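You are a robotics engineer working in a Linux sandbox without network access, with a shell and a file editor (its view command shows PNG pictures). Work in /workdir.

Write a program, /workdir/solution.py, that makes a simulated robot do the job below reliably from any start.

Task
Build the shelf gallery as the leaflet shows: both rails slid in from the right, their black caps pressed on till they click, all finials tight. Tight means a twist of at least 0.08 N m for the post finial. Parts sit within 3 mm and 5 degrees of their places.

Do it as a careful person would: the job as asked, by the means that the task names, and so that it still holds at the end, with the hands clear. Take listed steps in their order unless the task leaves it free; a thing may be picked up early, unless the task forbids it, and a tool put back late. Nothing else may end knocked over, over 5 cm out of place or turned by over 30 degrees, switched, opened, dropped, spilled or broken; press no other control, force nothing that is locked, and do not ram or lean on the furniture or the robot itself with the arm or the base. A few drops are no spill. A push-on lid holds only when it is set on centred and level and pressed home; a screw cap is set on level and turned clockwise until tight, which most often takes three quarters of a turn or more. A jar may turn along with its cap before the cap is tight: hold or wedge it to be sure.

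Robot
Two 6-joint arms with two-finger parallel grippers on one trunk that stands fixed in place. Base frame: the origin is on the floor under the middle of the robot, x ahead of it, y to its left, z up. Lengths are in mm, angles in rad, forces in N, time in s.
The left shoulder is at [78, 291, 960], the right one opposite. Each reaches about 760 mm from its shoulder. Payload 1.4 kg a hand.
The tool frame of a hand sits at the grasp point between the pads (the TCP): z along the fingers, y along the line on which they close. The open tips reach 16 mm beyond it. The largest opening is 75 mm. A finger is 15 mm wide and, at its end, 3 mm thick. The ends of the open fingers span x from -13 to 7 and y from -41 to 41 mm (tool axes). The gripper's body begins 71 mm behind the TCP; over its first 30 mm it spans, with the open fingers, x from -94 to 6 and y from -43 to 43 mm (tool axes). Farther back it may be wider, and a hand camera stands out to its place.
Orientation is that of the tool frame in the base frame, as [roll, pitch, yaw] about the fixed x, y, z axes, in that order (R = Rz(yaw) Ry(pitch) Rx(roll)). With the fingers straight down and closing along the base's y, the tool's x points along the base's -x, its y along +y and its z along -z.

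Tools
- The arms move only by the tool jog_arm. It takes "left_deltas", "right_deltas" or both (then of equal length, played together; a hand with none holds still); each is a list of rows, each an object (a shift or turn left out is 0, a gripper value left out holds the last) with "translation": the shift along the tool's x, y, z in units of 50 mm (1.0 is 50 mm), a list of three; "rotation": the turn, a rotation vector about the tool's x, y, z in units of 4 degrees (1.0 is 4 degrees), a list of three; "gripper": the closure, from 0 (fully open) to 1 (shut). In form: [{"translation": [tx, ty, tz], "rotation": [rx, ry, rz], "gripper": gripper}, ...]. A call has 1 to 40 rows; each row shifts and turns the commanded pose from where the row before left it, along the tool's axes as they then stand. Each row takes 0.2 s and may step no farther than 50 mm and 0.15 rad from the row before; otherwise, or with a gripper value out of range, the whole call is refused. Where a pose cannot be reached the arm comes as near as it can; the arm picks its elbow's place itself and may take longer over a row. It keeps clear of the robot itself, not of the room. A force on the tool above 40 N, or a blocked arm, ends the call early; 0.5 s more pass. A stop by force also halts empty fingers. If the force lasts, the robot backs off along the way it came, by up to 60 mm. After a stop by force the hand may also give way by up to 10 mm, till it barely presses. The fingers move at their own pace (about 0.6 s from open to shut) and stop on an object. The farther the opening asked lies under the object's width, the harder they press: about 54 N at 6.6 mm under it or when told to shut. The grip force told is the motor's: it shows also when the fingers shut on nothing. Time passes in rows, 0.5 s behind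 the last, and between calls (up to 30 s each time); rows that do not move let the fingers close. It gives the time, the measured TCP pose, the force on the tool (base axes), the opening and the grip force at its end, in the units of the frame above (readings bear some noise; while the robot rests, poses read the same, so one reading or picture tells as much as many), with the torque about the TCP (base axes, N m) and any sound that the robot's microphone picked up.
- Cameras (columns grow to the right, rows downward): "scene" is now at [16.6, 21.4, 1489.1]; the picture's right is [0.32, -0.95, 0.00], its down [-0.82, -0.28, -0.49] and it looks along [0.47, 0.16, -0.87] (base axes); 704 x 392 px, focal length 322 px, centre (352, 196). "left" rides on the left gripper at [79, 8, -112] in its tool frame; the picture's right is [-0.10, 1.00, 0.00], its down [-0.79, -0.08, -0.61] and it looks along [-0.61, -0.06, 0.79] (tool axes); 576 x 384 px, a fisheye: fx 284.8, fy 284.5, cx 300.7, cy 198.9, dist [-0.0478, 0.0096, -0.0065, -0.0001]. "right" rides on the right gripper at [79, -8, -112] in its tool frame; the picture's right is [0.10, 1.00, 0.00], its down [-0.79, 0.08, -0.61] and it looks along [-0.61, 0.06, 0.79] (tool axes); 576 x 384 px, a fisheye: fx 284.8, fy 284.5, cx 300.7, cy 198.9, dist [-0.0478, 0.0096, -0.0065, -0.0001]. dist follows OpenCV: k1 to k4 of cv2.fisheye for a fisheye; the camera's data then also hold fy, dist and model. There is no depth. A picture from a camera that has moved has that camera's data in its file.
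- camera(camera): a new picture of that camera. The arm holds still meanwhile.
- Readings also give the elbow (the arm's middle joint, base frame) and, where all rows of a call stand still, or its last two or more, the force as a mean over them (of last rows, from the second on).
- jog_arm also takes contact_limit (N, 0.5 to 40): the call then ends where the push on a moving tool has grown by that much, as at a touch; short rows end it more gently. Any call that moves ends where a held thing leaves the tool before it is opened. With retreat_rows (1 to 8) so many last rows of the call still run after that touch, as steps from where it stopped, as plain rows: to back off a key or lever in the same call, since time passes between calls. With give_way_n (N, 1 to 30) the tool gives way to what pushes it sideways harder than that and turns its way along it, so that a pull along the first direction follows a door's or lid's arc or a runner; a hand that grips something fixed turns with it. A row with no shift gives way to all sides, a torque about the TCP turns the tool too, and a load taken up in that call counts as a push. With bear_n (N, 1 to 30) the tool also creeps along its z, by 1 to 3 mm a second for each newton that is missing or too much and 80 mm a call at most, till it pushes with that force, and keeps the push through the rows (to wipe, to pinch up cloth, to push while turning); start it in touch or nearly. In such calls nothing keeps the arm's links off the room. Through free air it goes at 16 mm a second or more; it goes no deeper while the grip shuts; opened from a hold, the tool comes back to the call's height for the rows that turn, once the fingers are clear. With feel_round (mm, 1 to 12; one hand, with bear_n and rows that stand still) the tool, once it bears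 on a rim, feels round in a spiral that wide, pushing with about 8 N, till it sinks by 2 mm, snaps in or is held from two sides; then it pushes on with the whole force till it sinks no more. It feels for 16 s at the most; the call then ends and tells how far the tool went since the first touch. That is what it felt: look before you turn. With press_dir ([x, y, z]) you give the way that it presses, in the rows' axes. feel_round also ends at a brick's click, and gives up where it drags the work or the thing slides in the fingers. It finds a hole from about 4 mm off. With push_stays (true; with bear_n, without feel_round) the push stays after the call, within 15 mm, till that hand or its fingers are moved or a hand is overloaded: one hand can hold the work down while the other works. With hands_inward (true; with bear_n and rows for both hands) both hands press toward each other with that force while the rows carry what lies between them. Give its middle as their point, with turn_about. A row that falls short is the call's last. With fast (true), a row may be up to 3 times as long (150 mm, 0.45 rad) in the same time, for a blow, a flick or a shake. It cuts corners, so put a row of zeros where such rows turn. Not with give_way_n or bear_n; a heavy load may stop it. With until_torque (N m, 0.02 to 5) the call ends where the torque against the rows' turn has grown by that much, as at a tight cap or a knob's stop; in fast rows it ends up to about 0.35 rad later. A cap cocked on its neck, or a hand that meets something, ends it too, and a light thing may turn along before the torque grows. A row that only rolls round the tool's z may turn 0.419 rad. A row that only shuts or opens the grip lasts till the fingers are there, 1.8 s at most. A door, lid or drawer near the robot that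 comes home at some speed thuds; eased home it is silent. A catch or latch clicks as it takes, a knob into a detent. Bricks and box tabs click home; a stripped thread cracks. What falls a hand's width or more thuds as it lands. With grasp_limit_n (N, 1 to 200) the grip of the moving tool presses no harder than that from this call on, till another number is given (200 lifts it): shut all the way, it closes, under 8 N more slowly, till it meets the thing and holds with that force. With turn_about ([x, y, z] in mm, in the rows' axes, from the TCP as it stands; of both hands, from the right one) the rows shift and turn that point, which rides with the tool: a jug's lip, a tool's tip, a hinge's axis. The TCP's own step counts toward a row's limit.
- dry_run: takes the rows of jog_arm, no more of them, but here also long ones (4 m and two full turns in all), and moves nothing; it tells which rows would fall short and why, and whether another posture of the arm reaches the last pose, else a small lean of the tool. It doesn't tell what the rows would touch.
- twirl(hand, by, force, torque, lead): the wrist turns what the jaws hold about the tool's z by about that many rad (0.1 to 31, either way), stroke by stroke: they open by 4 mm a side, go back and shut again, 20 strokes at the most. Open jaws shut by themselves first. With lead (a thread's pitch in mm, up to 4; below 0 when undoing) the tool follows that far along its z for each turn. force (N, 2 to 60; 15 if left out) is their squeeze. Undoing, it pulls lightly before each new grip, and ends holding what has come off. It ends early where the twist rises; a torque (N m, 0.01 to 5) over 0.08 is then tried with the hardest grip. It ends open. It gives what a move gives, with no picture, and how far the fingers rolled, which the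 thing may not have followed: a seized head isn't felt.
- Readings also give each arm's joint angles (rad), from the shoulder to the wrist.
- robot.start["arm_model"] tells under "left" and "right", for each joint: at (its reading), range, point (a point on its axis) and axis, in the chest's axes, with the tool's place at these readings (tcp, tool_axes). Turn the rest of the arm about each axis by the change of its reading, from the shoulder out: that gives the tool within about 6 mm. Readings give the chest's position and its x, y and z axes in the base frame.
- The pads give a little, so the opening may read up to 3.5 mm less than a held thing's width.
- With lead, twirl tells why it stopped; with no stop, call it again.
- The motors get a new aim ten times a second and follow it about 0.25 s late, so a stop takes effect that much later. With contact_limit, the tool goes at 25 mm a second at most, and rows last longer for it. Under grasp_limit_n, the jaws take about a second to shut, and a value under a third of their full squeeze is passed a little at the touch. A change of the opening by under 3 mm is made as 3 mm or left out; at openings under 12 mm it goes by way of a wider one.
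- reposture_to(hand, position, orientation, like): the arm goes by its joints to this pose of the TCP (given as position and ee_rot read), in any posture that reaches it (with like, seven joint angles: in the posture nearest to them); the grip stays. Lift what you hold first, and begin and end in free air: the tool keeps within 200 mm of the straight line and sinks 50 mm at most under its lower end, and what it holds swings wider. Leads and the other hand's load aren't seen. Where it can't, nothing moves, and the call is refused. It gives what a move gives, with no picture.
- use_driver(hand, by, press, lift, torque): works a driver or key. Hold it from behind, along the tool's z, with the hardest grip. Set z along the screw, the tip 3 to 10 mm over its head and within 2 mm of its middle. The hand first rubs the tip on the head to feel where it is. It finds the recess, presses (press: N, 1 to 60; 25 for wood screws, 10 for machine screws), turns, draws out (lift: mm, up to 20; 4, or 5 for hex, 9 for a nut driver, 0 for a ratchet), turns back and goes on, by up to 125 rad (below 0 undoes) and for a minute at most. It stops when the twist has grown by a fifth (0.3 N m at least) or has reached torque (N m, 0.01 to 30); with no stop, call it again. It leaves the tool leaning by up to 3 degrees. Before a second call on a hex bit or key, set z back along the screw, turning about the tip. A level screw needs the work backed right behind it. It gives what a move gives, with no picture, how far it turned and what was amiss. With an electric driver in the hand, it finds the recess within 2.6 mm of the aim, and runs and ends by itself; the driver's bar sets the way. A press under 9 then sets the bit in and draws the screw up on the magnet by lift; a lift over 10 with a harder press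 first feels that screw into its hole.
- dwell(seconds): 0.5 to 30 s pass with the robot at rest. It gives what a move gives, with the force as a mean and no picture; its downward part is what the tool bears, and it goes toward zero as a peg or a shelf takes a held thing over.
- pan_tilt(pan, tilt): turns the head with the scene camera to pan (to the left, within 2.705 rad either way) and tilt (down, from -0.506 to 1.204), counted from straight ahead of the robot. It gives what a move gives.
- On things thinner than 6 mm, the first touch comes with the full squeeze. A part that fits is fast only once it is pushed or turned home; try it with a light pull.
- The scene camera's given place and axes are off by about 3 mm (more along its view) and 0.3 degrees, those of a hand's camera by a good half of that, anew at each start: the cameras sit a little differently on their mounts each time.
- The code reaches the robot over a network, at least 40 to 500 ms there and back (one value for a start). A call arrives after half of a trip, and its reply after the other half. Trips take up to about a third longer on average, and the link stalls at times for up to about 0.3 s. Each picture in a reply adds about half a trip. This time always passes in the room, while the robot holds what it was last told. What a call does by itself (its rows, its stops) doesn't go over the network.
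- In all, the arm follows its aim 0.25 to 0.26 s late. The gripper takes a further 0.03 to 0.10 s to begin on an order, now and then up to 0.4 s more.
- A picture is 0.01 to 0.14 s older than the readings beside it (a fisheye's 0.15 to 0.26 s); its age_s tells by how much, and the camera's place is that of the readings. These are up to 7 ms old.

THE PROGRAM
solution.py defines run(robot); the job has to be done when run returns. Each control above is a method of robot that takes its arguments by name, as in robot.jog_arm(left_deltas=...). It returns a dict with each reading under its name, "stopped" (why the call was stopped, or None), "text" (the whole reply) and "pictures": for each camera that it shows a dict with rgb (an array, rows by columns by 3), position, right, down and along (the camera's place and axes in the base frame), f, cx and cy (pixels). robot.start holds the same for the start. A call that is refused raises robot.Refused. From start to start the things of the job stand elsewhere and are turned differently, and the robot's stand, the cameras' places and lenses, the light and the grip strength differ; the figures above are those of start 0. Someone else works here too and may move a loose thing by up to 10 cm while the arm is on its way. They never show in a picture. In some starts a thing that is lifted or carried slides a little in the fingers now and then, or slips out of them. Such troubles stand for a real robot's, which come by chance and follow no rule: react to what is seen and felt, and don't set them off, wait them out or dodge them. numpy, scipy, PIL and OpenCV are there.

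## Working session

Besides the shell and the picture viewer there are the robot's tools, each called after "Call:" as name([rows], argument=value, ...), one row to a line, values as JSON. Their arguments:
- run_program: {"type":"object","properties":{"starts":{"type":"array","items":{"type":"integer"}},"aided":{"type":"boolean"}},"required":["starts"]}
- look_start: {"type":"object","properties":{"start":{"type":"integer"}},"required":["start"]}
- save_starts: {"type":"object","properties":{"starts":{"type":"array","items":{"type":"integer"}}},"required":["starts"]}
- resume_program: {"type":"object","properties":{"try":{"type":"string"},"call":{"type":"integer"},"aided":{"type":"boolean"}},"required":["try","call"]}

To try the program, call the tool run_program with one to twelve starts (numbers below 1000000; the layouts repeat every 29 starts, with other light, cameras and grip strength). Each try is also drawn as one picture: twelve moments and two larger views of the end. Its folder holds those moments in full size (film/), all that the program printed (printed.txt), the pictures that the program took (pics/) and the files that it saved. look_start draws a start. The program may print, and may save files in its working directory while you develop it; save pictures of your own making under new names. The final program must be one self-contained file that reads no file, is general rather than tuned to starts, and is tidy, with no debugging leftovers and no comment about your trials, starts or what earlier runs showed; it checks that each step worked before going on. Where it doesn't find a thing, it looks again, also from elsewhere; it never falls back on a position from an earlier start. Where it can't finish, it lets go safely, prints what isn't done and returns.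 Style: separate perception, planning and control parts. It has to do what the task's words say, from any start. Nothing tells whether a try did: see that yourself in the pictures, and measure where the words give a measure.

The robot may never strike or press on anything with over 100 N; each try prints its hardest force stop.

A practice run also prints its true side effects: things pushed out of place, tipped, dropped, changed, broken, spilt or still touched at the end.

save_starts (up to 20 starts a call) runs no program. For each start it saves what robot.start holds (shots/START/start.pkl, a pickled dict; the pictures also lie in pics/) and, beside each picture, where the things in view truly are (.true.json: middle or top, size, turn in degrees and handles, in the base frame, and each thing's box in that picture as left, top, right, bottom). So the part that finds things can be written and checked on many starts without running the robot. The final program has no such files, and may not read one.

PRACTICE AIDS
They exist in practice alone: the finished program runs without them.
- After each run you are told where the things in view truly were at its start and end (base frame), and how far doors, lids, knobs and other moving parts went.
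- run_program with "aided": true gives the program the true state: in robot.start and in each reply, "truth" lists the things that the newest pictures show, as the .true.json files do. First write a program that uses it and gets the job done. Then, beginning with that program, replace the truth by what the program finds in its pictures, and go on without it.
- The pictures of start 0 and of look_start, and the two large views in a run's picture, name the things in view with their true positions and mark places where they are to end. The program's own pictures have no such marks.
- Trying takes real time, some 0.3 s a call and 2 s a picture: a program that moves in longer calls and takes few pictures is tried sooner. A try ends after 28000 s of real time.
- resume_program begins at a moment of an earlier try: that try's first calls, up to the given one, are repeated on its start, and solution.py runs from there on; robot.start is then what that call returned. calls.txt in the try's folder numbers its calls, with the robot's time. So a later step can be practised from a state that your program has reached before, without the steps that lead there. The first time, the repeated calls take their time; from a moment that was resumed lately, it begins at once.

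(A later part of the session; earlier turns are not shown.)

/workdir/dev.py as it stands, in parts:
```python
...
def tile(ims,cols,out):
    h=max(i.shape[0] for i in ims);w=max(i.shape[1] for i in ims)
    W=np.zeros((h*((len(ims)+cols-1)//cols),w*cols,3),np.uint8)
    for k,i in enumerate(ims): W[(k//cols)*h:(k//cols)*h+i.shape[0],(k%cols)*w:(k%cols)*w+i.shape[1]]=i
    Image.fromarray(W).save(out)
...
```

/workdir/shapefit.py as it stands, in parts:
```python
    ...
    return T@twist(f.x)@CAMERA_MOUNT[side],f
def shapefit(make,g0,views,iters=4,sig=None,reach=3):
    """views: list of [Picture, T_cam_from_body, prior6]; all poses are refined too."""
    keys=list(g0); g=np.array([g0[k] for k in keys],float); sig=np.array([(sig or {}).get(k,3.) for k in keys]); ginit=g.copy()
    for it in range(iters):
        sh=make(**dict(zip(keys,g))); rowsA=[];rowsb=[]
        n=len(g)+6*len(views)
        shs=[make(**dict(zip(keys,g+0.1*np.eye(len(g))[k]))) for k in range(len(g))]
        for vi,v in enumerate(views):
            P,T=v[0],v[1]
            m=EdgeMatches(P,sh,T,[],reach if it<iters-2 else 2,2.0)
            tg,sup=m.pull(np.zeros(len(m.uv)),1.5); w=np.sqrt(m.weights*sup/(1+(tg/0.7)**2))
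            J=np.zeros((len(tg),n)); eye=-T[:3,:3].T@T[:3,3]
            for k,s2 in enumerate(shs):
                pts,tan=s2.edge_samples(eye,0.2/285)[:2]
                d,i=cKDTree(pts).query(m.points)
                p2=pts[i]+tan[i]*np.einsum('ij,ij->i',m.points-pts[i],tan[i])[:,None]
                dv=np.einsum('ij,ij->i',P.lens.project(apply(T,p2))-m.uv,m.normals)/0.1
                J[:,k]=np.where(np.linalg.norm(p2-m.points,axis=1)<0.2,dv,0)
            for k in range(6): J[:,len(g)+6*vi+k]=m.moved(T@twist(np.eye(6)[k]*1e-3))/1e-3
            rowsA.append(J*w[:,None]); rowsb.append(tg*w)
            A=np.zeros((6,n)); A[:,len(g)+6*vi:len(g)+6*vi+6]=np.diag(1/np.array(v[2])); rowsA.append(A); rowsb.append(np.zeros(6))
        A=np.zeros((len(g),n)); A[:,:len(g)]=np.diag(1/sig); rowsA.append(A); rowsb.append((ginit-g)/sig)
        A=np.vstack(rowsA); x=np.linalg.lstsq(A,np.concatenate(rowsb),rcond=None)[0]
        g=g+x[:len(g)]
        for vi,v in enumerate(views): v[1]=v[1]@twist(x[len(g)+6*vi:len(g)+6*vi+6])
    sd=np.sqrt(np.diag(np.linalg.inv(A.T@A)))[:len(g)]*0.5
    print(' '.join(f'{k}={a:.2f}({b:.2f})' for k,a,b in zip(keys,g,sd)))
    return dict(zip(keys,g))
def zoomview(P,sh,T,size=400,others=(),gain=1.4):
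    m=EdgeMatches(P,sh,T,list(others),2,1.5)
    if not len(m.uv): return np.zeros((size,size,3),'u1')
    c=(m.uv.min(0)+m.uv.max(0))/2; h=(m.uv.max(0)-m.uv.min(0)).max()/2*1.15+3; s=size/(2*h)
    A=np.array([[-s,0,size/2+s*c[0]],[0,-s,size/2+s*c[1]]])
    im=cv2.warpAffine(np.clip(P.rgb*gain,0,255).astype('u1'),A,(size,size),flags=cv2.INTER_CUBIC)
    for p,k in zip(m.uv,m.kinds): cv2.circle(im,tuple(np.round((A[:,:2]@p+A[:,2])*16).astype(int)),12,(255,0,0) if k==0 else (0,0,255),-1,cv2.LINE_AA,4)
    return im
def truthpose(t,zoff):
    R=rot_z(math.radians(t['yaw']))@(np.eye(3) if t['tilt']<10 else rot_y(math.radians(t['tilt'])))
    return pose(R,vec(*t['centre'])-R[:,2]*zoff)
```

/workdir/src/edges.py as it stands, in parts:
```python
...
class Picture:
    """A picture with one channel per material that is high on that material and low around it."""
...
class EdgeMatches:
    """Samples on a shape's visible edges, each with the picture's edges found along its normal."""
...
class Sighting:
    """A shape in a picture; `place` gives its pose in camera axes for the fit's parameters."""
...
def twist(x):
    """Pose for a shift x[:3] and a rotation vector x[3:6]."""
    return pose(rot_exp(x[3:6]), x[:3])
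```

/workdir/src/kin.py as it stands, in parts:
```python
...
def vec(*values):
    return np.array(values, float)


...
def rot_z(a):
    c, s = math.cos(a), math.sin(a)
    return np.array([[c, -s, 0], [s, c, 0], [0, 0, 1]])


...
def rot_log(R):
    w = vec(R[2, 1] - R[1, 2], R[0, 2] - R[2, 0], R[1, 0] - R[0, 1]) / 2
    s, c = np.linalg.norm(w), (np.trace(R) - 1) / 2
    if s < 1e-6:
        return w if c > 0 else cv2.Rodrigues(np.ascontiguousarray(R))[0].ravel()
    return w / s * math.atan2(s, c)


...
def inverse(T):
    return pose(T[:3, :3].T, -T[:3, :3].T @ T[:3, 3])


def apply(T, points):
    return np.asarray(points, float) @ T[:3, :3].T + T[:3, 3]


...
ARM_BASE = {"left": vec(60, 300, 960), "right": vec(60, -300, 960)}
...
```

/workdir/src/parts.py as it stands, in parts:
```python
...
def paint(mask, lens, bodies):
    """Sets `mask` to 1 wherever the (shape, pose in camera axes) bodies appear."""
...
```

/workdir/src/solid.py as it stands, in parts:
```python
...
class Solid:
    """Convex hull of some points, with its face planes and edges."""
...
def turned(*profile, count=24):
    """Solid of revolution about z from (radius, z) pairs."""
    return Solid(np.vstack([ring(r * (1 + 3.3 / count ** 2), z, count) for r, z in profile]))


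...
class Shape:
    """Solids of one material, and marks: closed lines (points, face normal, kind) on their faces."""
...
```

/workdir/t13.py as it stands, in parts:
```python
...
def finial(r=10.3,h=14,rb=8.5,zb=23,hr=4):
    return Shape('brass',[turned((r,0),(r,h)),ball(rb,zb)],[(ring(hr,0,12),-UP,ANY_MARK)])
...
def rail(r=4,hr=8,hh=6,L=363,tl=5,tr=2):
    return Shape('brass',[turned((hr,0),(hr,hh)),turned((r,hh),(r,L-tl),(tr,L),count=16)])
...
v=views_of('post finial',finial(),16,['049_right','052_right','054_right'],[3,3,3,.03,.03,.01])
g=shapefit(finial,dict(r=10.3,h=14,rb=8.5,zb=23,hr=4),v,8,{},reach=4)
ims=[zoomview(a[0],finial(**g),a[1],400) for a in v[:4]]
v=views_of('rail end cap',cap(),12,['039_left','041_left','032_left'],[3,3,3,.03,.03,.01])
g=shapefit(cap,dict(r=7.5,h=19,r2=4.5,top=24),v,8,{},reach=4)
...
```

View /workdir/v/a.png

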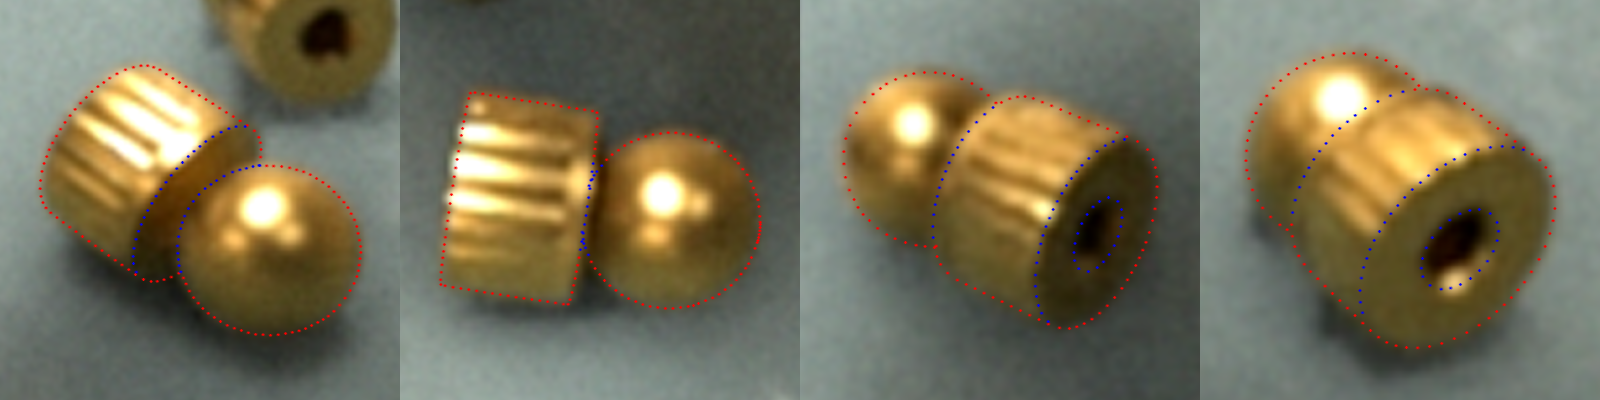

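```bash
cd /workdir && python - <<'EOF'
import re
s=open('shapefit.py').read()
s=s.replace("R=rot_z(math.radians(t['yaw']))@","R=rot_z(math.radians(t['yaw']-(90 if 'rail' in t['name'] and t['tilt']>45 else 0)))@")
open('shapefit.py','w').write(s)
s=open('t13.py').read()
s=s.replace("ims=[zoomview(a[0],finial(**g),a[1],400) for a in v[:4]]","ims=[]")
s+="""
for a in v[:8]:
    sh=rail(**g)
    end=Shape('brass',[turned((g['hr'],0),(g['hr'],g['hh'])),turned((g['r'],g['hh']),(g['r'],30),count=16)]) if np.linalg.norm(a[1][:3,3])<np.linalg.norm(apply(a[1],vec(0,0,363))) else Shape('brass',[turned((g['r'],330),(g['r'],g['L']-g['tl']),(g['tr'],g['L']),count=16)])
    ims.append(zoomview(a[0],end,a[1],400))
tile(ims,4,'v/a.png')
"""
open('t13.py','w').write(s)
EOF
python t13.py | tail -16
```

```text
054_right 243 0.64 33 [-2.254 -1.399  4.393 -0.002 -0.019 -0.   ]
r=10.22(0.03) h=13.12(0.08) rb=9.28(0.04) zb=22.40(0.09) hr=4.14(0.12)
039_left 172 0.83 30 [-2.688  3.443 -4.437 -0.013  0.002  0.   ]
039_left 194 0.85 27 [-0.463  2.759 -3.248 -0.012  0.012  0.   ]
041_left 157 0.83 32 [-1.671  1.448 -1.917 -0.011  0.007 -0.   ]
041_left 179 0.94 28 [-1.129  2.115 -1.768 -0.005 -0.001 -0.   ]
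r=7.69(0.03) h=19.51(0.23) r2=4.72(0.19) top=23.71(0.14)
039_left 307 0.76 51 [-0.449 -3.952 -5.011 -0.021  0.005  0.   ]
039_left 318 0.85 68 [-1.797 -1.861 -3.526 -0.014  0.005 -0.   ]
041_left 389 0.0 0 [0. 0. 0. 0. 0. 0.]
041_left 393 0.69 41 [-1.204 -1.073 -0.653 -0.012  0.     0.   ]
054_right 241 0.72 122 [ 1.039 -2.129 -5.013 -0.01   0.006 -0.   ]
054_right 258 0.69 127 [-3.116 -0.45  -4.358 -0.014  0.002 -0.   ]
052_right 242 0.46 61 [ 0.615  1.194  0.019  0.021  0.009 -0.   ]
052_right 242 0.43 80 [-1.193 -3.194  0.042 -0.01   0.004 -0.   ]
r=3.85(0.02) hr=7.69(0.08) hh=7.26(0.10) L=360.99(0.47) tl=3.39(0.40) tr=1.90(0.22)
```

View /workdir/v/a.png

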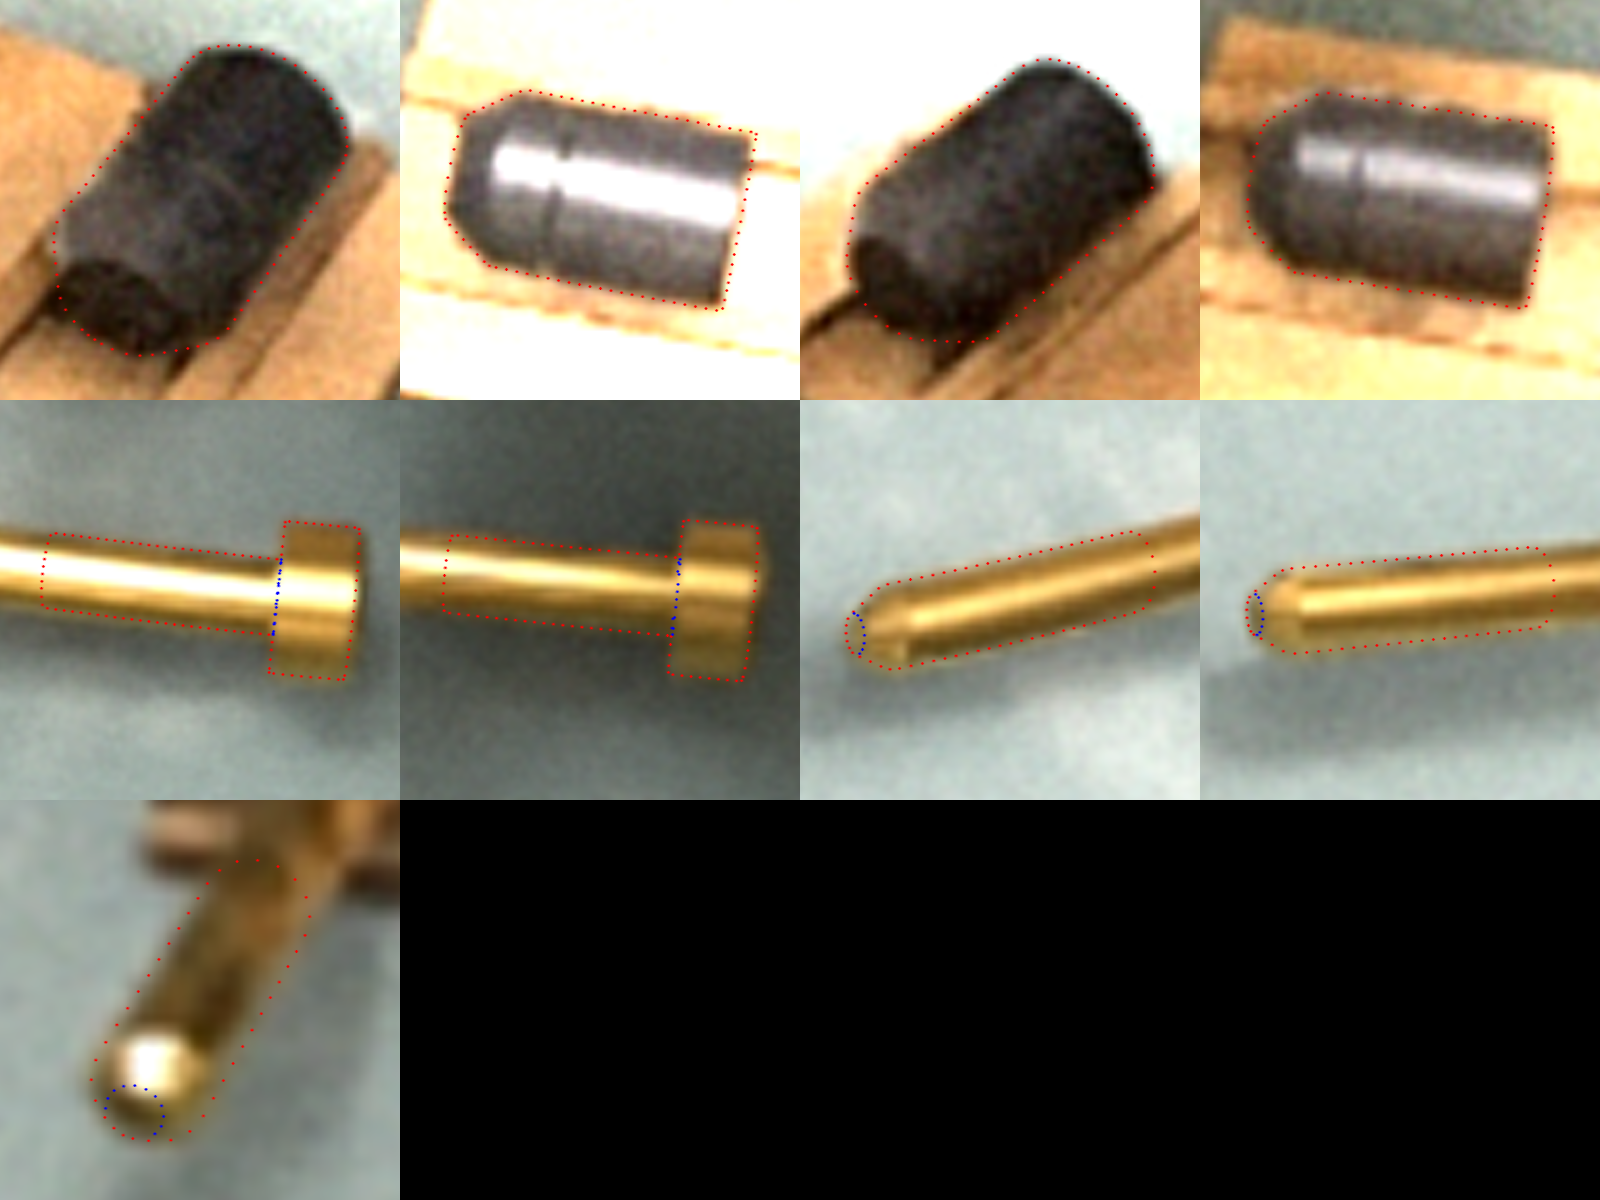

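```bash
cd /workdir
cat > layouts.py <<'EOF'
from shapefit import *
def layout(s):
    th={}
    for c in ('scene','left','right'):
        for t in json.load(open(f'/workdir/shots/{s}/pics/000_{c}.true.json'))['things']:
            th[(t['name'],tuple(t['centre']))]=t
    by={}
    for (n,c),t in th.items(): by.setdefault(n,[]).append(t)
    return by
if __name__=='__main__':
  for s in range(29):
    by=layout(s)
    def r(p,side): return round(np.linalg.norm((np.array(p)-ARM_BASE[side])[:2]))
    b=by['oak shelf board'][0]; B=truthpose(b,12)
    S=apply(B,SOCKETS)
    print(s,'B',b['centre'][:2],b['yaw'],'sockL',[r(p,'left') for p in S[::2]],'sockR',[r(p,'right') for p in S[::2]],
      'posts',sorted(r(t['centre'],'left') for t in by.get('gallery post',[])),'fin',sorted(r(t['centre'],'right') for t in by.get('post finial',[])))
EOF
python layouts.py
```

```text
0 B [568.0, 107.0] -100.0 sockL [492, 499, 555] sockR [754, 622, 506] posts [324, 462, 463, 577, 712] fin [437, 488, 508, 510, 642]
1 B [526.0, 192.0] -79.0 sockL [393, 438, 529] sockR [751, 642, 558] posts [216, 270, 291, 327, 331] fin [344, 426, 452, 558, 669]
2 B [496.0, 101.0] -88.0 sockL [388, 439, 536] sockR [679, 559, 463] posts [306, 397, 557, 615, 621] fin [351, 426, 456, 494, 608]
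3 B [509.0, 91.0] 108.0 sockL [643, 529, 444] sockR [597, 637, 711] posts [533, 535, 587, 614, 621] fin [289, 312, 321, 379, 405]
4 B [503.0, 129.0] -68.0 sockL [344, 443, 571] sockR [656, 575, 531] posts [200, 498, 504, 528, 561] fin [382, 448, 456, 575, 666]
5 B [557.0, 171.0] 109.0 sockL [649, 552, 489] sockR [680, 726, 802] posts [259, 264, 365, 598, 676] fin [323, 460, 505, 572, 666]
6 B [415.0, 81.0] -81.0 sockL [294, 384, 510] sockR [604, 486, 399] posts [153, 206, 236, 332, 439] fin [276, 347, 377, 547, 609]
7 B [479.0, 65.0] -83.0 sockL [364, 445, 561] sockR [628, 519, 442] posts [191, 284, 446, 519, 606] fin [263, 337, 411, 481, 512]
8 B [443.0, 186.0] -88.0 sockL [335, 357, 440] sockR [725, 591, 473] posts [256, 426, 503, 509, 521] fin [480, 485, 502, 530, 674]
9 B [535.0, 55.0] 82.0 sockL [644, 577, 550] sockR [532, 626, 742] posts [339, 345, 371, 430, 683] fin [462, 493, 497, 564, 598]
10 B [446.0, 73.0] -87.0 sockL [340, 411, 523] sockR [626, 504, 408] posts [148, 209, 497, 563, 585] fin [286, 327, 352, 476, 547]
11 B [598.0, 50.0] -88.0 sockL [496, 554, 646] sockR [704, 604, 533] posts [346, 403, 413, 440, 495] fin [493, 500, 555, 617, 630]
12 B [408.0, 150.0] -91.0 sockL [306, 338, 431] sockR [683, 543, 418] posts [146, 208, 286, 419, 545] fin [359, 426, 445, 562, 663]
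13 B [566.0, 155.0] -91.0 sockL [464, 483, 550] sockR [771, 648, 545] posts [323, 366, 400, 509, 635] fin [374, 465, 636, 650, 708]
14 B [480.0, 5.0] -84.0 sockL [385, 480, 603] sockR [583, 481, 417] posts [258, 334, 344, 544, 581] fin [344, 398, 442, 512, 534]
15 B [499.0, 213.0] -87.0 sockL [392, 404, 473] sockR [773, 645, 534] posts [327, 519, 541, 567, 568] fin [407, 449, 520, 610, 627]
16 B [494.0, 9.0] -91.0 sockL [413, 485, 593] sockR [612, 497, 414] posts [272, 378, 404, 630, 641] fin [315, 373, 479, 599, 611]
17 B [537.0, 221.0] -102.0 sockL [474, 439, 459] sockR [830, 685, 547] posts [311, 323, 424, 584, 664] fin [474, 478, 529, 580, 592]
18 B [499.0, 145.0] 89.0 sockL [576, 508, 487] sockR [559, 657, 776] posts [269, 311, 525, 569, 584] fin [342, 442, 544, 610, 651]
19 B [468.0, 3.0] -94.0 sockL [398, 467, 574] sockR [597, 475, 381] posts [249, 292, 440, 446, 506] fin [272, 353, 388, 500, 640]
20 B [552.0, 139.0] -88.0 sockL [441, 476, 556] sockR [743, 625, 531] posts [250, 369, 407, 508, 617] fin [454, 461, 494, 601, 660]
21 B [570.0, 116.0] -84.0 sockL [449, 502, 594] sockR [726, 621, 544] posts [268, 311, 337, 390, 553] fin [400, 429, 457, 531, 571]
22 B [574.0, 31.0] 105.0 sockL [727, 614, 526] sockR [628, 654, 717] posts [247, 291, 316, 379, 381] fin [380, 420, 433, 458, 543]
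23 B [663.0, 77.0] -106.0 sockL [607, 598, 631] sockR [812, 682, 567] posts [379, 437, 497, 571, 764] fin [398, 441, 472, 511, 524]
24 B [482.0, 73.0] -100.0 sockL [410, 437, 514] sockR [674, 536, 415] posts [255, 356, 404, 546, 572] fin [290, 454, 519, 548, 606]
25 B [556.0, 264.0] 101.0 sockL [600, 541, 526] sockR [706, 787, 890] posts [280, 388, 434, 607, 664] fin [423, 440, 479, 531, 573]
26 B [525.0, 183.0] -91.0 sockL [425, 436, 500] sockR [770, 641, 528] posts [224, 352, 456, 576, 596] fin [396, 484, 539, 601, 656]
27 B [470.0, 150.0] -90.0 sockL [365, 395, 479] sockR [711, 579, 466] posts [286, 315, 379, 405, 496] fin [391, 474, 487, 500, 523]
28 B [511.0, 109.0] 92.0 sockL [611, 531, 491] sockR [561, 644, 752] posts [244, 285, 313, 567, 580] fin [281, 390, 428, 529, 589]
```

```bash
cd /workdir && cat > t14.py <<'EOF'
from shapefit import *
def fingers(gap=74.9,tz=16,tx=1,tt=2.6,nx=7,nxh=7,kx=-18,kt=8.3,hx=-46,ht=25.5,iy=0,kb=8.3,hb=25.5):
    S=[]
    for s in (1,-1):
        nk=nx+(nxh-nx)*27/66
        tip=[(nx,iy,tz),(nx,tt,tz),(tx,iy,tz),(tx,tt,tz)]
        knee=[(nk,iy,-11),(nk,kt,-11),(kx,iy,-11),(kx,kb,-11)]
        heel=[(nxh,iy,-50),(nxh,ht,-50),(hx,iy,-50),(hx,hb,-50)]
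        for p in (tip+knee,knee+heel):
            S.append(Solid((np.array(p)+vec(0,gap/2,0))*vec(1,s,1)))
    return Shape('black',S)
views=[]
for s in range(29):
    st=pickle.load(open(f'shots/{s}/start.pkl','rb'))
    for side in ('left','right'):
        P=Picture(st['pictures'][side]); Mi=inverse(CAMERA_MOUNT[side])
        m=paint(np.zeros(P.blocked.shape,'u1'),P.lens,[(Shape('black',[box((-85,7),(-70,70),(-125,-47))]),Mi)])
        P.blocked=np.maximum(P.blocked,m)
        f=Fit([Sighting(P,fingers(),lambda x:inverse(CAMERA_MOUNT[side]@twist(x)))],[1.7,1.7,2.5,.003,.003,.003],reaches=(10,6,4,3))
        if f.share>0.4: views.append([P,inverse(CAMERA_MOUNT[side]@twist(f.x)),[.5,.5,.5,.0005,.0005,.0005],side,f.x,f.share])
print(len(views),np.mean([v[5] for v in views]))
for side in ('left','right'):
    X=np.array([v[4] for v in views if v[3]==side]); print(side,X.mean(0),X.std(0))
tile([zoomview(v[0],fingers(),v[1],800,gain=2) for v in views[:4]],2,'v/a.png')
EOF
python t14.py
```

```text
58 0.5515752992324753
left [-0.194 -0.847 -3.792 -0.003 -0.001 -0.002] [0.854 0.964 2.242 0.001 0.    0.001]
right [ 0.034 -1.188 -3.412 -0.003  0.001  0.002] [1.051 1.031 1.542 0.001 0.    0.001]
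```

View /workdir/v/a.png

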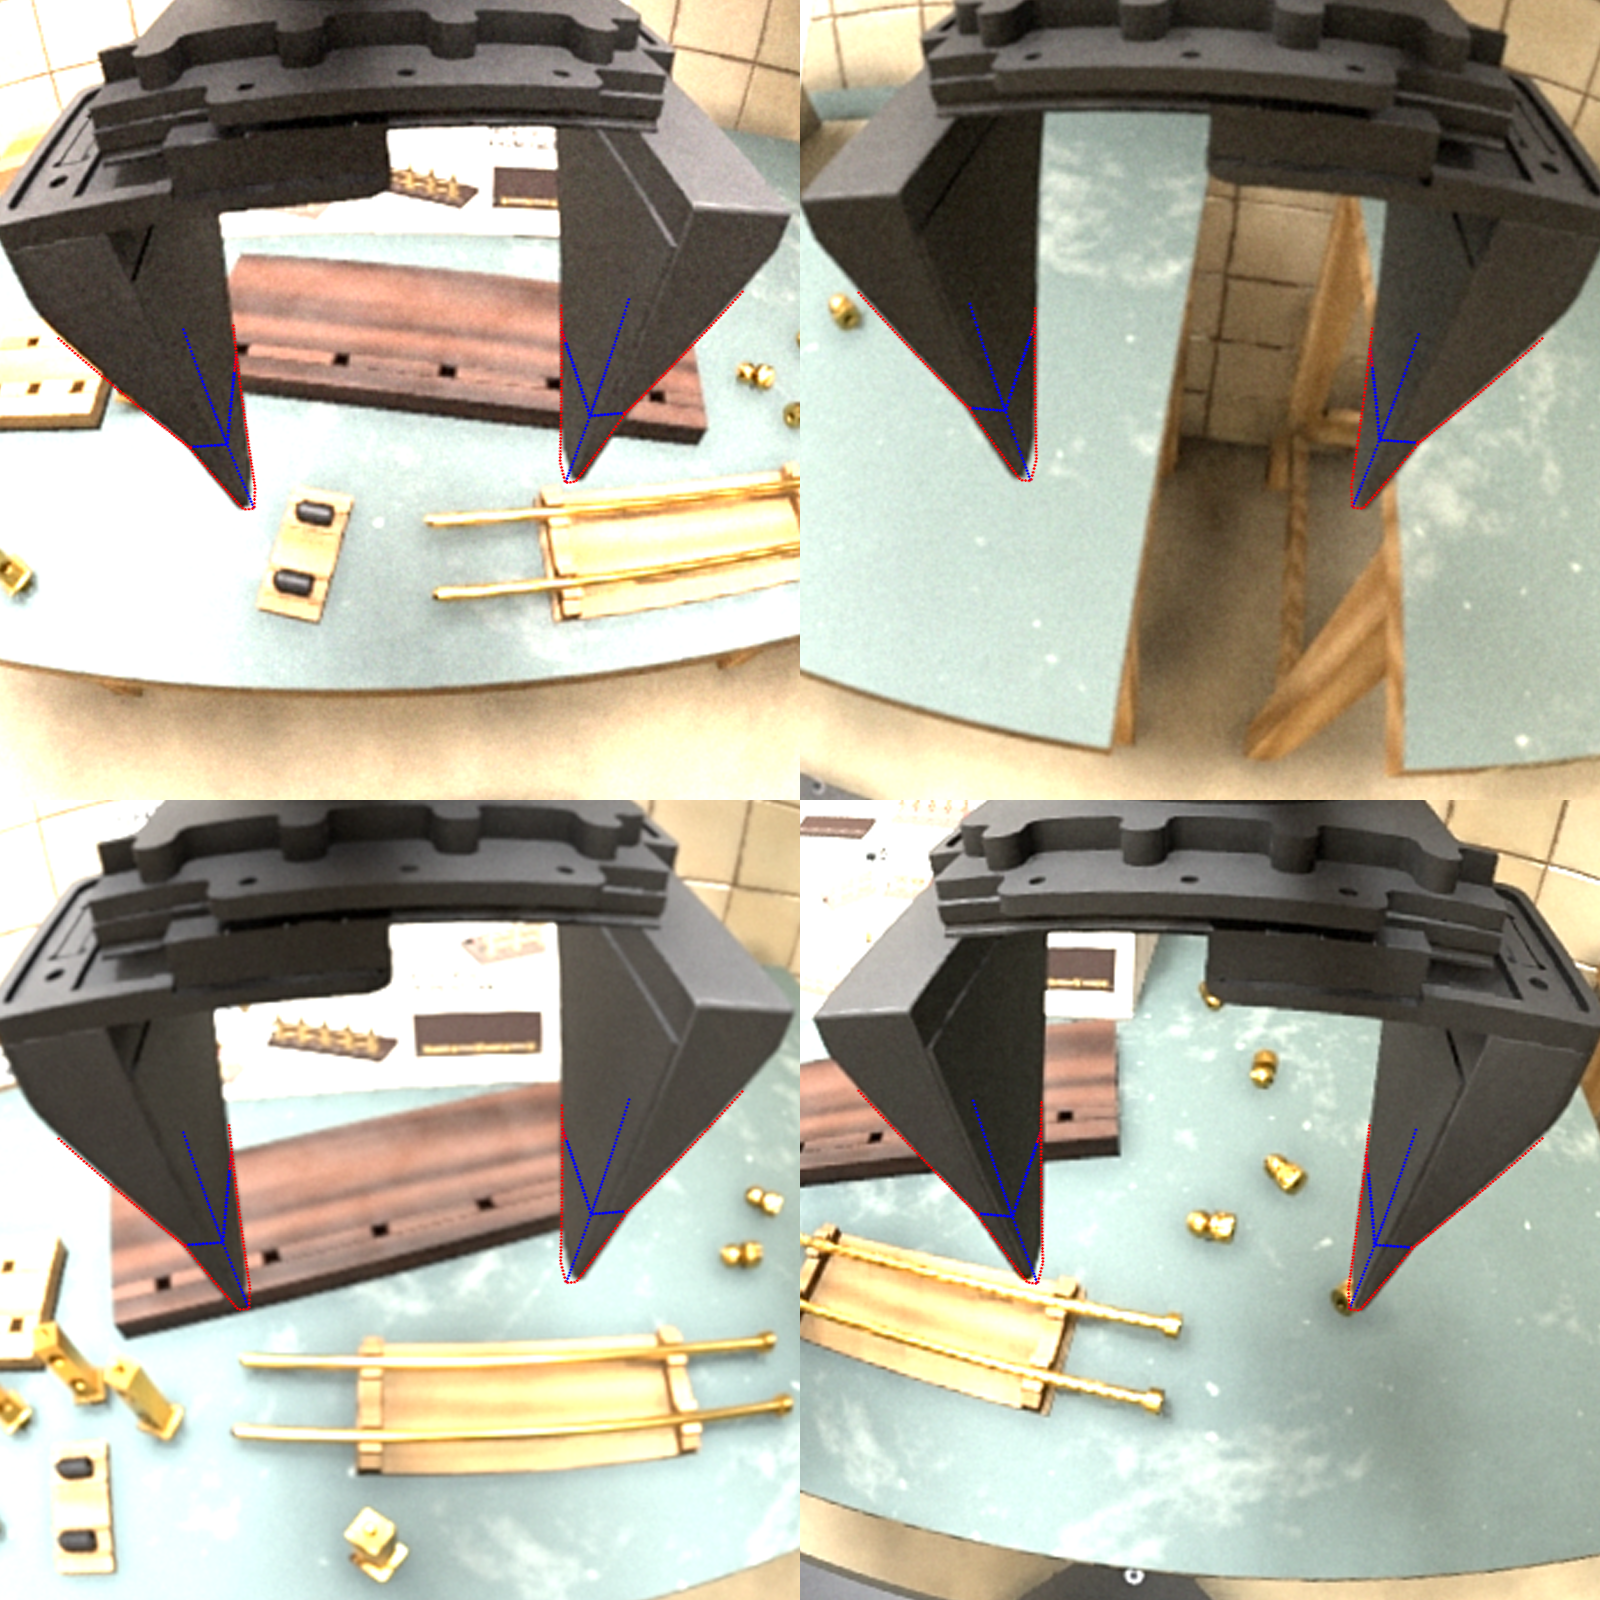

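```bash
cd /workdir && python - <<'EOF'
s=open('shapefit.py').read()
s=s.replace("def shapefit(make,g0,views,iters=4,sig=None,reach=3):","def shapefit(make,g0,views,iters=4,sig=None,reach=3,anchors=None):")
s=s.replace("rowsA.append(A); rowsb.append(np.zeros(6))","rowsA.append(A); D=np.eye(4) if anchors is None else inverse(T)@anchors[vi]; rowsb.append(np.r_[D[:3,3],rot_log(D[:3,:3])]/np.array(v[2]))")
s=s.replace("m=EdgeMatches(P,sh,T,[],reach if it<iters-2 else 2,2.0)","m=EdgeMatches(P,sh,T,[],reach if it<iters-2 else 2,2.0); m.weights=m.weights*((m.kinds==0) if sh.material=='black' else 1)")
open('shapefit.py','w').write(s)
s=open('t14.py').read()
s=s.replace("tile([","""for v in views: v[2]=[1.2,1.2,1.8,.002,.002,.002]
g=shapefit(fingers,dict(tz=16,tx=1,tt=2.6,kx=-18,kt=8.3,hx=-46,ht=25.5,nxh=7),views,7,dict(nxh=1),anchors=[inverse(CAMERA_MOUNT[v[3]]) for v in views])
for side in ('left','right'):
    X=np.array([(inverse(CAMERA_MOUNT[side])@inverse(v[1]))[:3,3] for v in views if v[3]==side]); print(side,X.mean(0),X.std(0))
tile([""").replace("zoomview(v[0],fingers()","zoomview(v[0],fingers(**g)").replace("views[:4]],2","views[:2]],2")
open('t14.py','w').write(s)
EOF
time python t14.py
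```

```text
58 0.5515752992324753
left [-0.194 -0.847 -3.792 -0.003 -0.001 -0.002] [0.854 0.964 2.242 0.001 0.    0.001]
right [ 0.034 -1.188 -3.412 -0.003  0.001  0.002] [1.051 1.031 1.542 0.001 0.    0.001]
tz=13.01(0.05) tx=-4.56(0.07) tt=2.93(0.02) kx=-23.43(0.06) kt=7.16(0.04) hx=-42.28(1.15) ht=23.86(0.12) nxh=5.98(0.11)
left [-0.024  0.245 -0.943] [0.912 1.053 2.346]
right [-0.129 -0.112 -0.599] [1.113 1.103 1.595]
real	0m8.067s
user	0m9.150s
sys	0m0.739s
```

View /workdir/v/a.png

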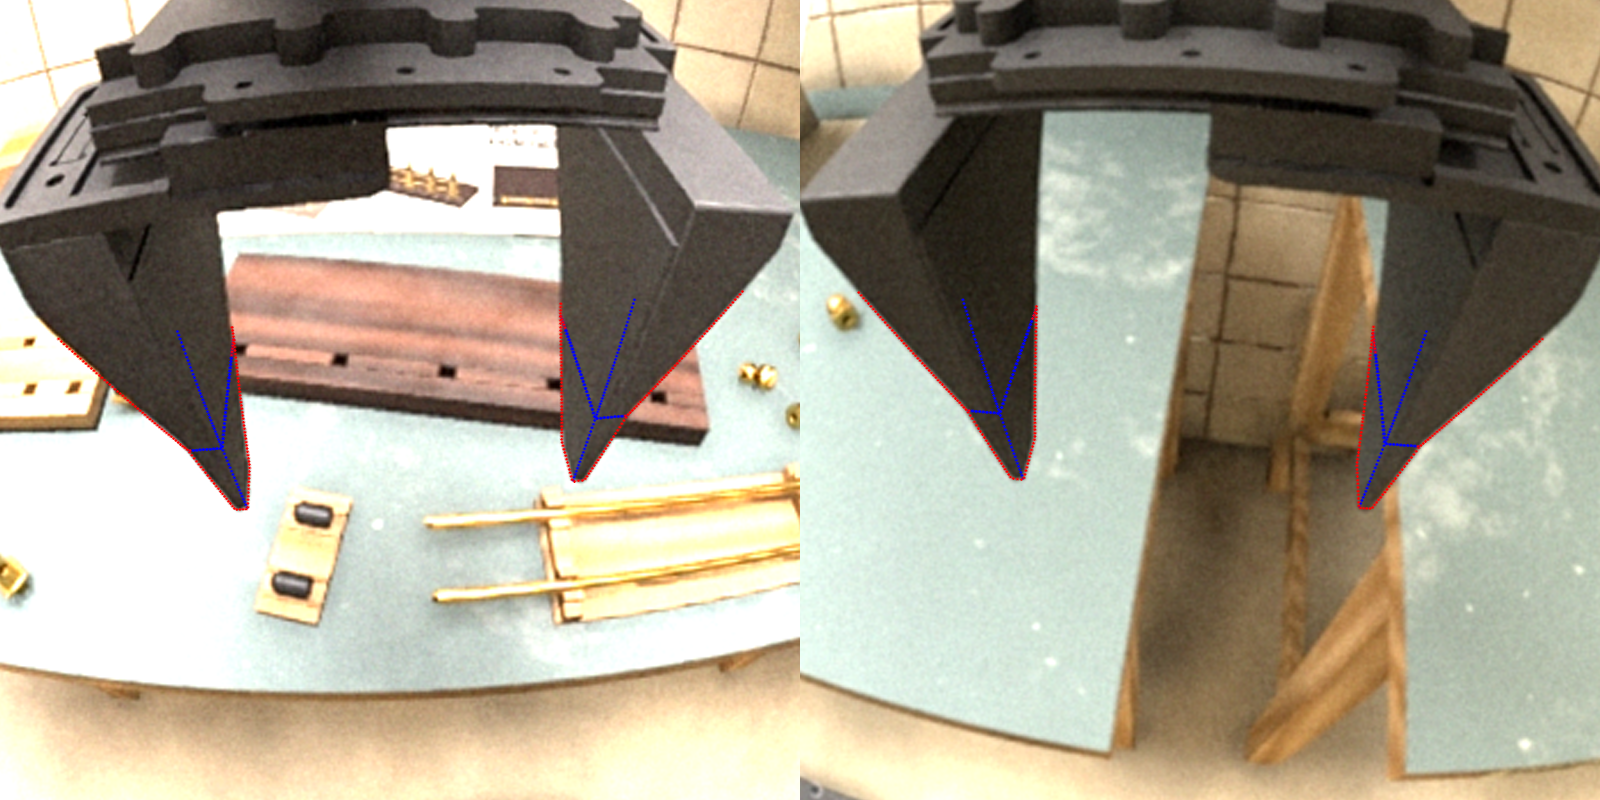

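```bash
cd /workdir && sed -i 's/dict(tz=16,tx=1,tt=2.6,kx=-18,kt=8.3,hx=-46,ht=25.5,nxh=7),views,7,dict(nxh=1)/dict(nx=5.3,tx=-6.5,tt=2.6,kx=-23,kt=7.2,hx=-46,ht=24,nxh=6),views,14,dict(nxh=1)/' t14.py && python t14.py | tail -3; head -30 runs/008_start1/calls.txt | cut -c1-300; python - <<'EOF'
import pickle
D=pickle.load(open('/workdir/runs/007_start2/cal.pkl','rb'))
e=D['log'][3]; print(e['r']['text']); print({k:v for k,v in e['p'].items() if k!='rgb'})
EOF
cat solution.py | sed -n '/^class Arm/,$p' | head -120
```

```text
nx=6.05(0.08) tx=-4.17(0.10) tt=3.09(0.02) kx=-25.42(0.09) kt=7.23(0.04) hx=-44.70(1.46) ht=22.32(0.10) nxh=7.61(0.11)
left [-0.073 -0.656  0.977] [0.899 1.015 2.328]
right [-0.089 -0.983  1.255] [1.093 1.057 1.575]
1 2.5 s jog_arm
2 3.3 s jog_arm
3 4.2 s jog_arm
4 5.1 s jog_arm
5 5.9 s jog_arm
6 6.9 s jog_arm
7 7.8 s jog_arm
8 8.8 s jog_arm
9 9.7 s jog_arm
10 10.6 s jog_arm
11 11.4 s jog_arm
12 12.3 s jog_arm
13 13.4 s jog_arm
14 14.2 s jog_arm
15 15.1 s jog_arm
16 16.0 s jog_arm
17 16.9 s jog_arm
18 17.9 s jog_arm
19 18.7 s jog_arm
20 19.6 s jog_arm
21 20.5 s jog_arm
22 23.2 s dwell
23 25.8 s dwell
24 28.5 s dwell
25 29.9 s jog_arm
26 31.5 s jog_arm
27 32.8 s jog_arm
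28 33.7 s jog_arm
29 34.6 s jog_arm
30 35.4 s jog_arm
time: 15.0
left_position: [414.4, 182.5, 899.8]
left_ee_rot: [3.14, 0.3, 2.701]
left_wrist_force: [0.0, 0.8, -0.8]
left_torque: [-0.03, 0.0, 0.0]
left_finger_gap: 74.9
left_finger_force: 0.0
left_joint angles: [0.319, 0.314, 0.0, 1.772, 0.757, 1.538, -0.115]
left_elbow: [157.0, 267.9, 1210.9]
right_position: [249.6, -548.9, 1000.2]
right_ee_rot: [-3.142, 0.002, 2.246]
right_wrist_force: [-0.5, 0.3, 0.3]
right_torque: [-0.01, 0.02, 0.03]
right_finger_gap: 74.9
right_finger_force: 0.0
right_joint angles: [-0.916, 0.332, 0.0, 1.356, 1.452, 1.571, -0.021]
right_elbow: [124.9, -384.2, 1210.0]
left joints allow a turn about the tool's z of: [1.92, -2.269]
chest position: [-0.1, -0.1, 960.2]
chest axes: [[1.0, 0.0, 0.0], [0.0, 1.0, 0.0], [0.0, 0.0, 1.0]]
head pan, tilt: [0.333, 0.88]
{'position': array([320. , 235.1, 984.3]), 'right': array([0.5057, 0.8621, 0.0313]), 'down': array([ 0.4835, -0.3134,  0.8173]), 'along': array([ 0.7145, -0.3982, -0.5754]), 'f': 284.8, 'cx': 300.7, 'cy': 198.9, 'fy': 284.5, 'dist': array([-0.0478,  0.0096, -0.0065, -0.0001]), 'model': 'fisheye', 'age_s': 0.237}
```

```bash
cd /workdir && sed -n '/^def solve_joints/,$p' solution.py | sed -n '28,140p'; sed -n 1,60p runs/008_start1/printed.txt | cut -c1-170
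```

```text
# ----------------------------------------------------------------------------
# Perception: camera model
# ----------------------------------------------------------------------------
class Lens:
    """Pinhole or fisheye projection between camera axes (right, down, along) and pixels."""

    def __init__(self, picture):
        self.f = vec(picture["f"], picture.get("fy", picture["f"]))
        self.centre = vec(picture["cx"], picture["cy"]) - 0.5
        self.dist = np.asarray(picture["dist"], float) if picture.get("model") == "fisheye" else None
        self.height, self.width = picture["rgb"].shape[:2]

    def _bend(self, theta):
        t = theta * theta
        k = self.dist
        return theta * (1 + t * (k[0] + t * (k[1] + t * (k[2] + t * k[3]))))

    def project(self, p):
        if self.dist is None:
            return p[..., :2] / np.maximum(p[..., 2:], 1e-3) * self.f + self.centre
        r = np.maximum(np.hypot(p[..., 0], p[..., 1]), 1e-9)
        theta = np.arctan2(r, p[..., 2])
        radius = self._bend(np.minimum(theta, 1.3)) + np.maximum(theta - 1.3, 0)
        return p[..., :2] * (radius / r)[..., None] * self.f + self.centre

    def rays(self, uv):
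        m = (np.asarray(uv, float) - self.centre) / self.f
        if self.dist is None:
            d = np.concatenate([m, np.ones(m.shape[:-1] + (1,))], -1)
            return d / np.linalg.norm(d, axis=-1, keepdims=True)
        r = np.maximum(np.linalg.norm(m, axis=-1), 1e-9)
        table = np.linspace(0, 1.4, 700)
        theta = np.interp(r, self._bend(table), table)
        return np.concatenate([m * (np.sin(theta) / r)[..., None], np.cos(theta)[..., None]], -1)


def reported_camera_pose(picture):
    axes = np.column_stack([picture["right"], picture["down"], picture["along"]])
    u, _, vt = np.linalg.svd(axes)
    return pose(u @ vt, picture["position"])

import os, time, pickle
from scipy.spatial.transform import Rotation as Rot
def rd(r, side):
    return pose(Rot.from_euler('xyz', r[side+'_ee_rot']).as_matrix(), r[side+'_position'])
def rows(A,B,grip=None,step=40,rstep=0.14):
    d,a=pose_gap(A,B); n=max(1,int(math.ceil(max(d/step,a/rstep))))
    out=[];P=A
    for i in range(1,n+1):
        Q=blend(A,B,i/n); D=inverse(P)@Q; P=Q
        r={'translation':(D[:3,3]/50).tolist(),'rotation':(rot_log(D[:3,:3])/math.radians(4)).tolist()}
        if grip is not None: r['gripper']=grip
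        out.append(r)
    return out
def run(robot):
    np.set_printoptions(precision=2,suppress=True,linewidth=150)
    cmd={s:rd(robot.start,s) for s in ('left','right')}
    log=[]
    def go(side,T,tag='',grip=None,step=40,**k):
        r=robot.jog_arm(**{side+'_deltas':rows(cmd[side],T,grip,step)},**k); cmd[side]=T
        if r['stopped']: print('STOP',r['stopped'])
        log.append(dict(tag=tag,T=T,r=r))
        return r
    side='right'
    T=pose(tool_down(0.2,0.4),vec(520,-250,900))
    go(side,T); q0=solve_joints(side,T)
    seq=np.r_[np.arange(0,1.21,.15),np.arange(1.05,-.6,-.15)]
    for d in seq: go(side,forward(side,q0+math.radians(d)),'all')
    for k in range(3):
        r=robot.dwell(seconds=2); log.append(dict(tag='dwell',T=cmd[side],r=r))
    go(side,T,grip=1)
    for lean,P in ((0,vec(430,-380,760)),(0.7,vec(690,-330,760))):
        go(side,pose(tool_down(0,lean),P+vec(0,0,100)))
        T=pose(tool_down(0,lean),P); go(side,T,'t0')
        for d in range(3,34,3): go(side,shifted(T,vec(0,0,-d)),'press')
        for d in range(30,-1,-6): go(side,shifted(T,vec(0,0,-d)),'back')
        r=go(side,shifted(T,vec(0,0,-40)),'limit',contact_limit=5); print(r['text'].split('left_position')[0],r['stopped'],[k for k in r if 'left' not in k])
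        r=robot.jog_arm(right_deltas=[{}]); log.append(dict(tag='still',T=T,r=r))
        r=robot.jog_arm(right_deltas=[{'translation':[0,0,-0.6]}]); log.append(dict(tag='up30',T=T,r=r))
        cmd[side]=rd(r,side)
        go(side,shifted(T,vec(0,0,100)))
    pickle.dump(log,open('log.pkl','wb'))
STOP stopped in row 1 (right hand): the force on the tool changed by as much as was asked; the commanded pose now lies on the row's line, as far along as the tool got
time: 49.7
 stopped in row 1 (right hand): the force on the tool changed by as much as was asked; the commanded pose now lies on the row's line, as far along as the tool got ['stopp
STOP stopped in row 1 (right hand): the force on the tool changed by as much as was asked; the commanded pose now lies on the row's line, as far along as the tool got
time: 72.8
 stopped in row 1 (right hand): the force on the tool changed by as much as was asked; the commanded pose now lies on the row's line, as far along as the tool got ['stopp
```

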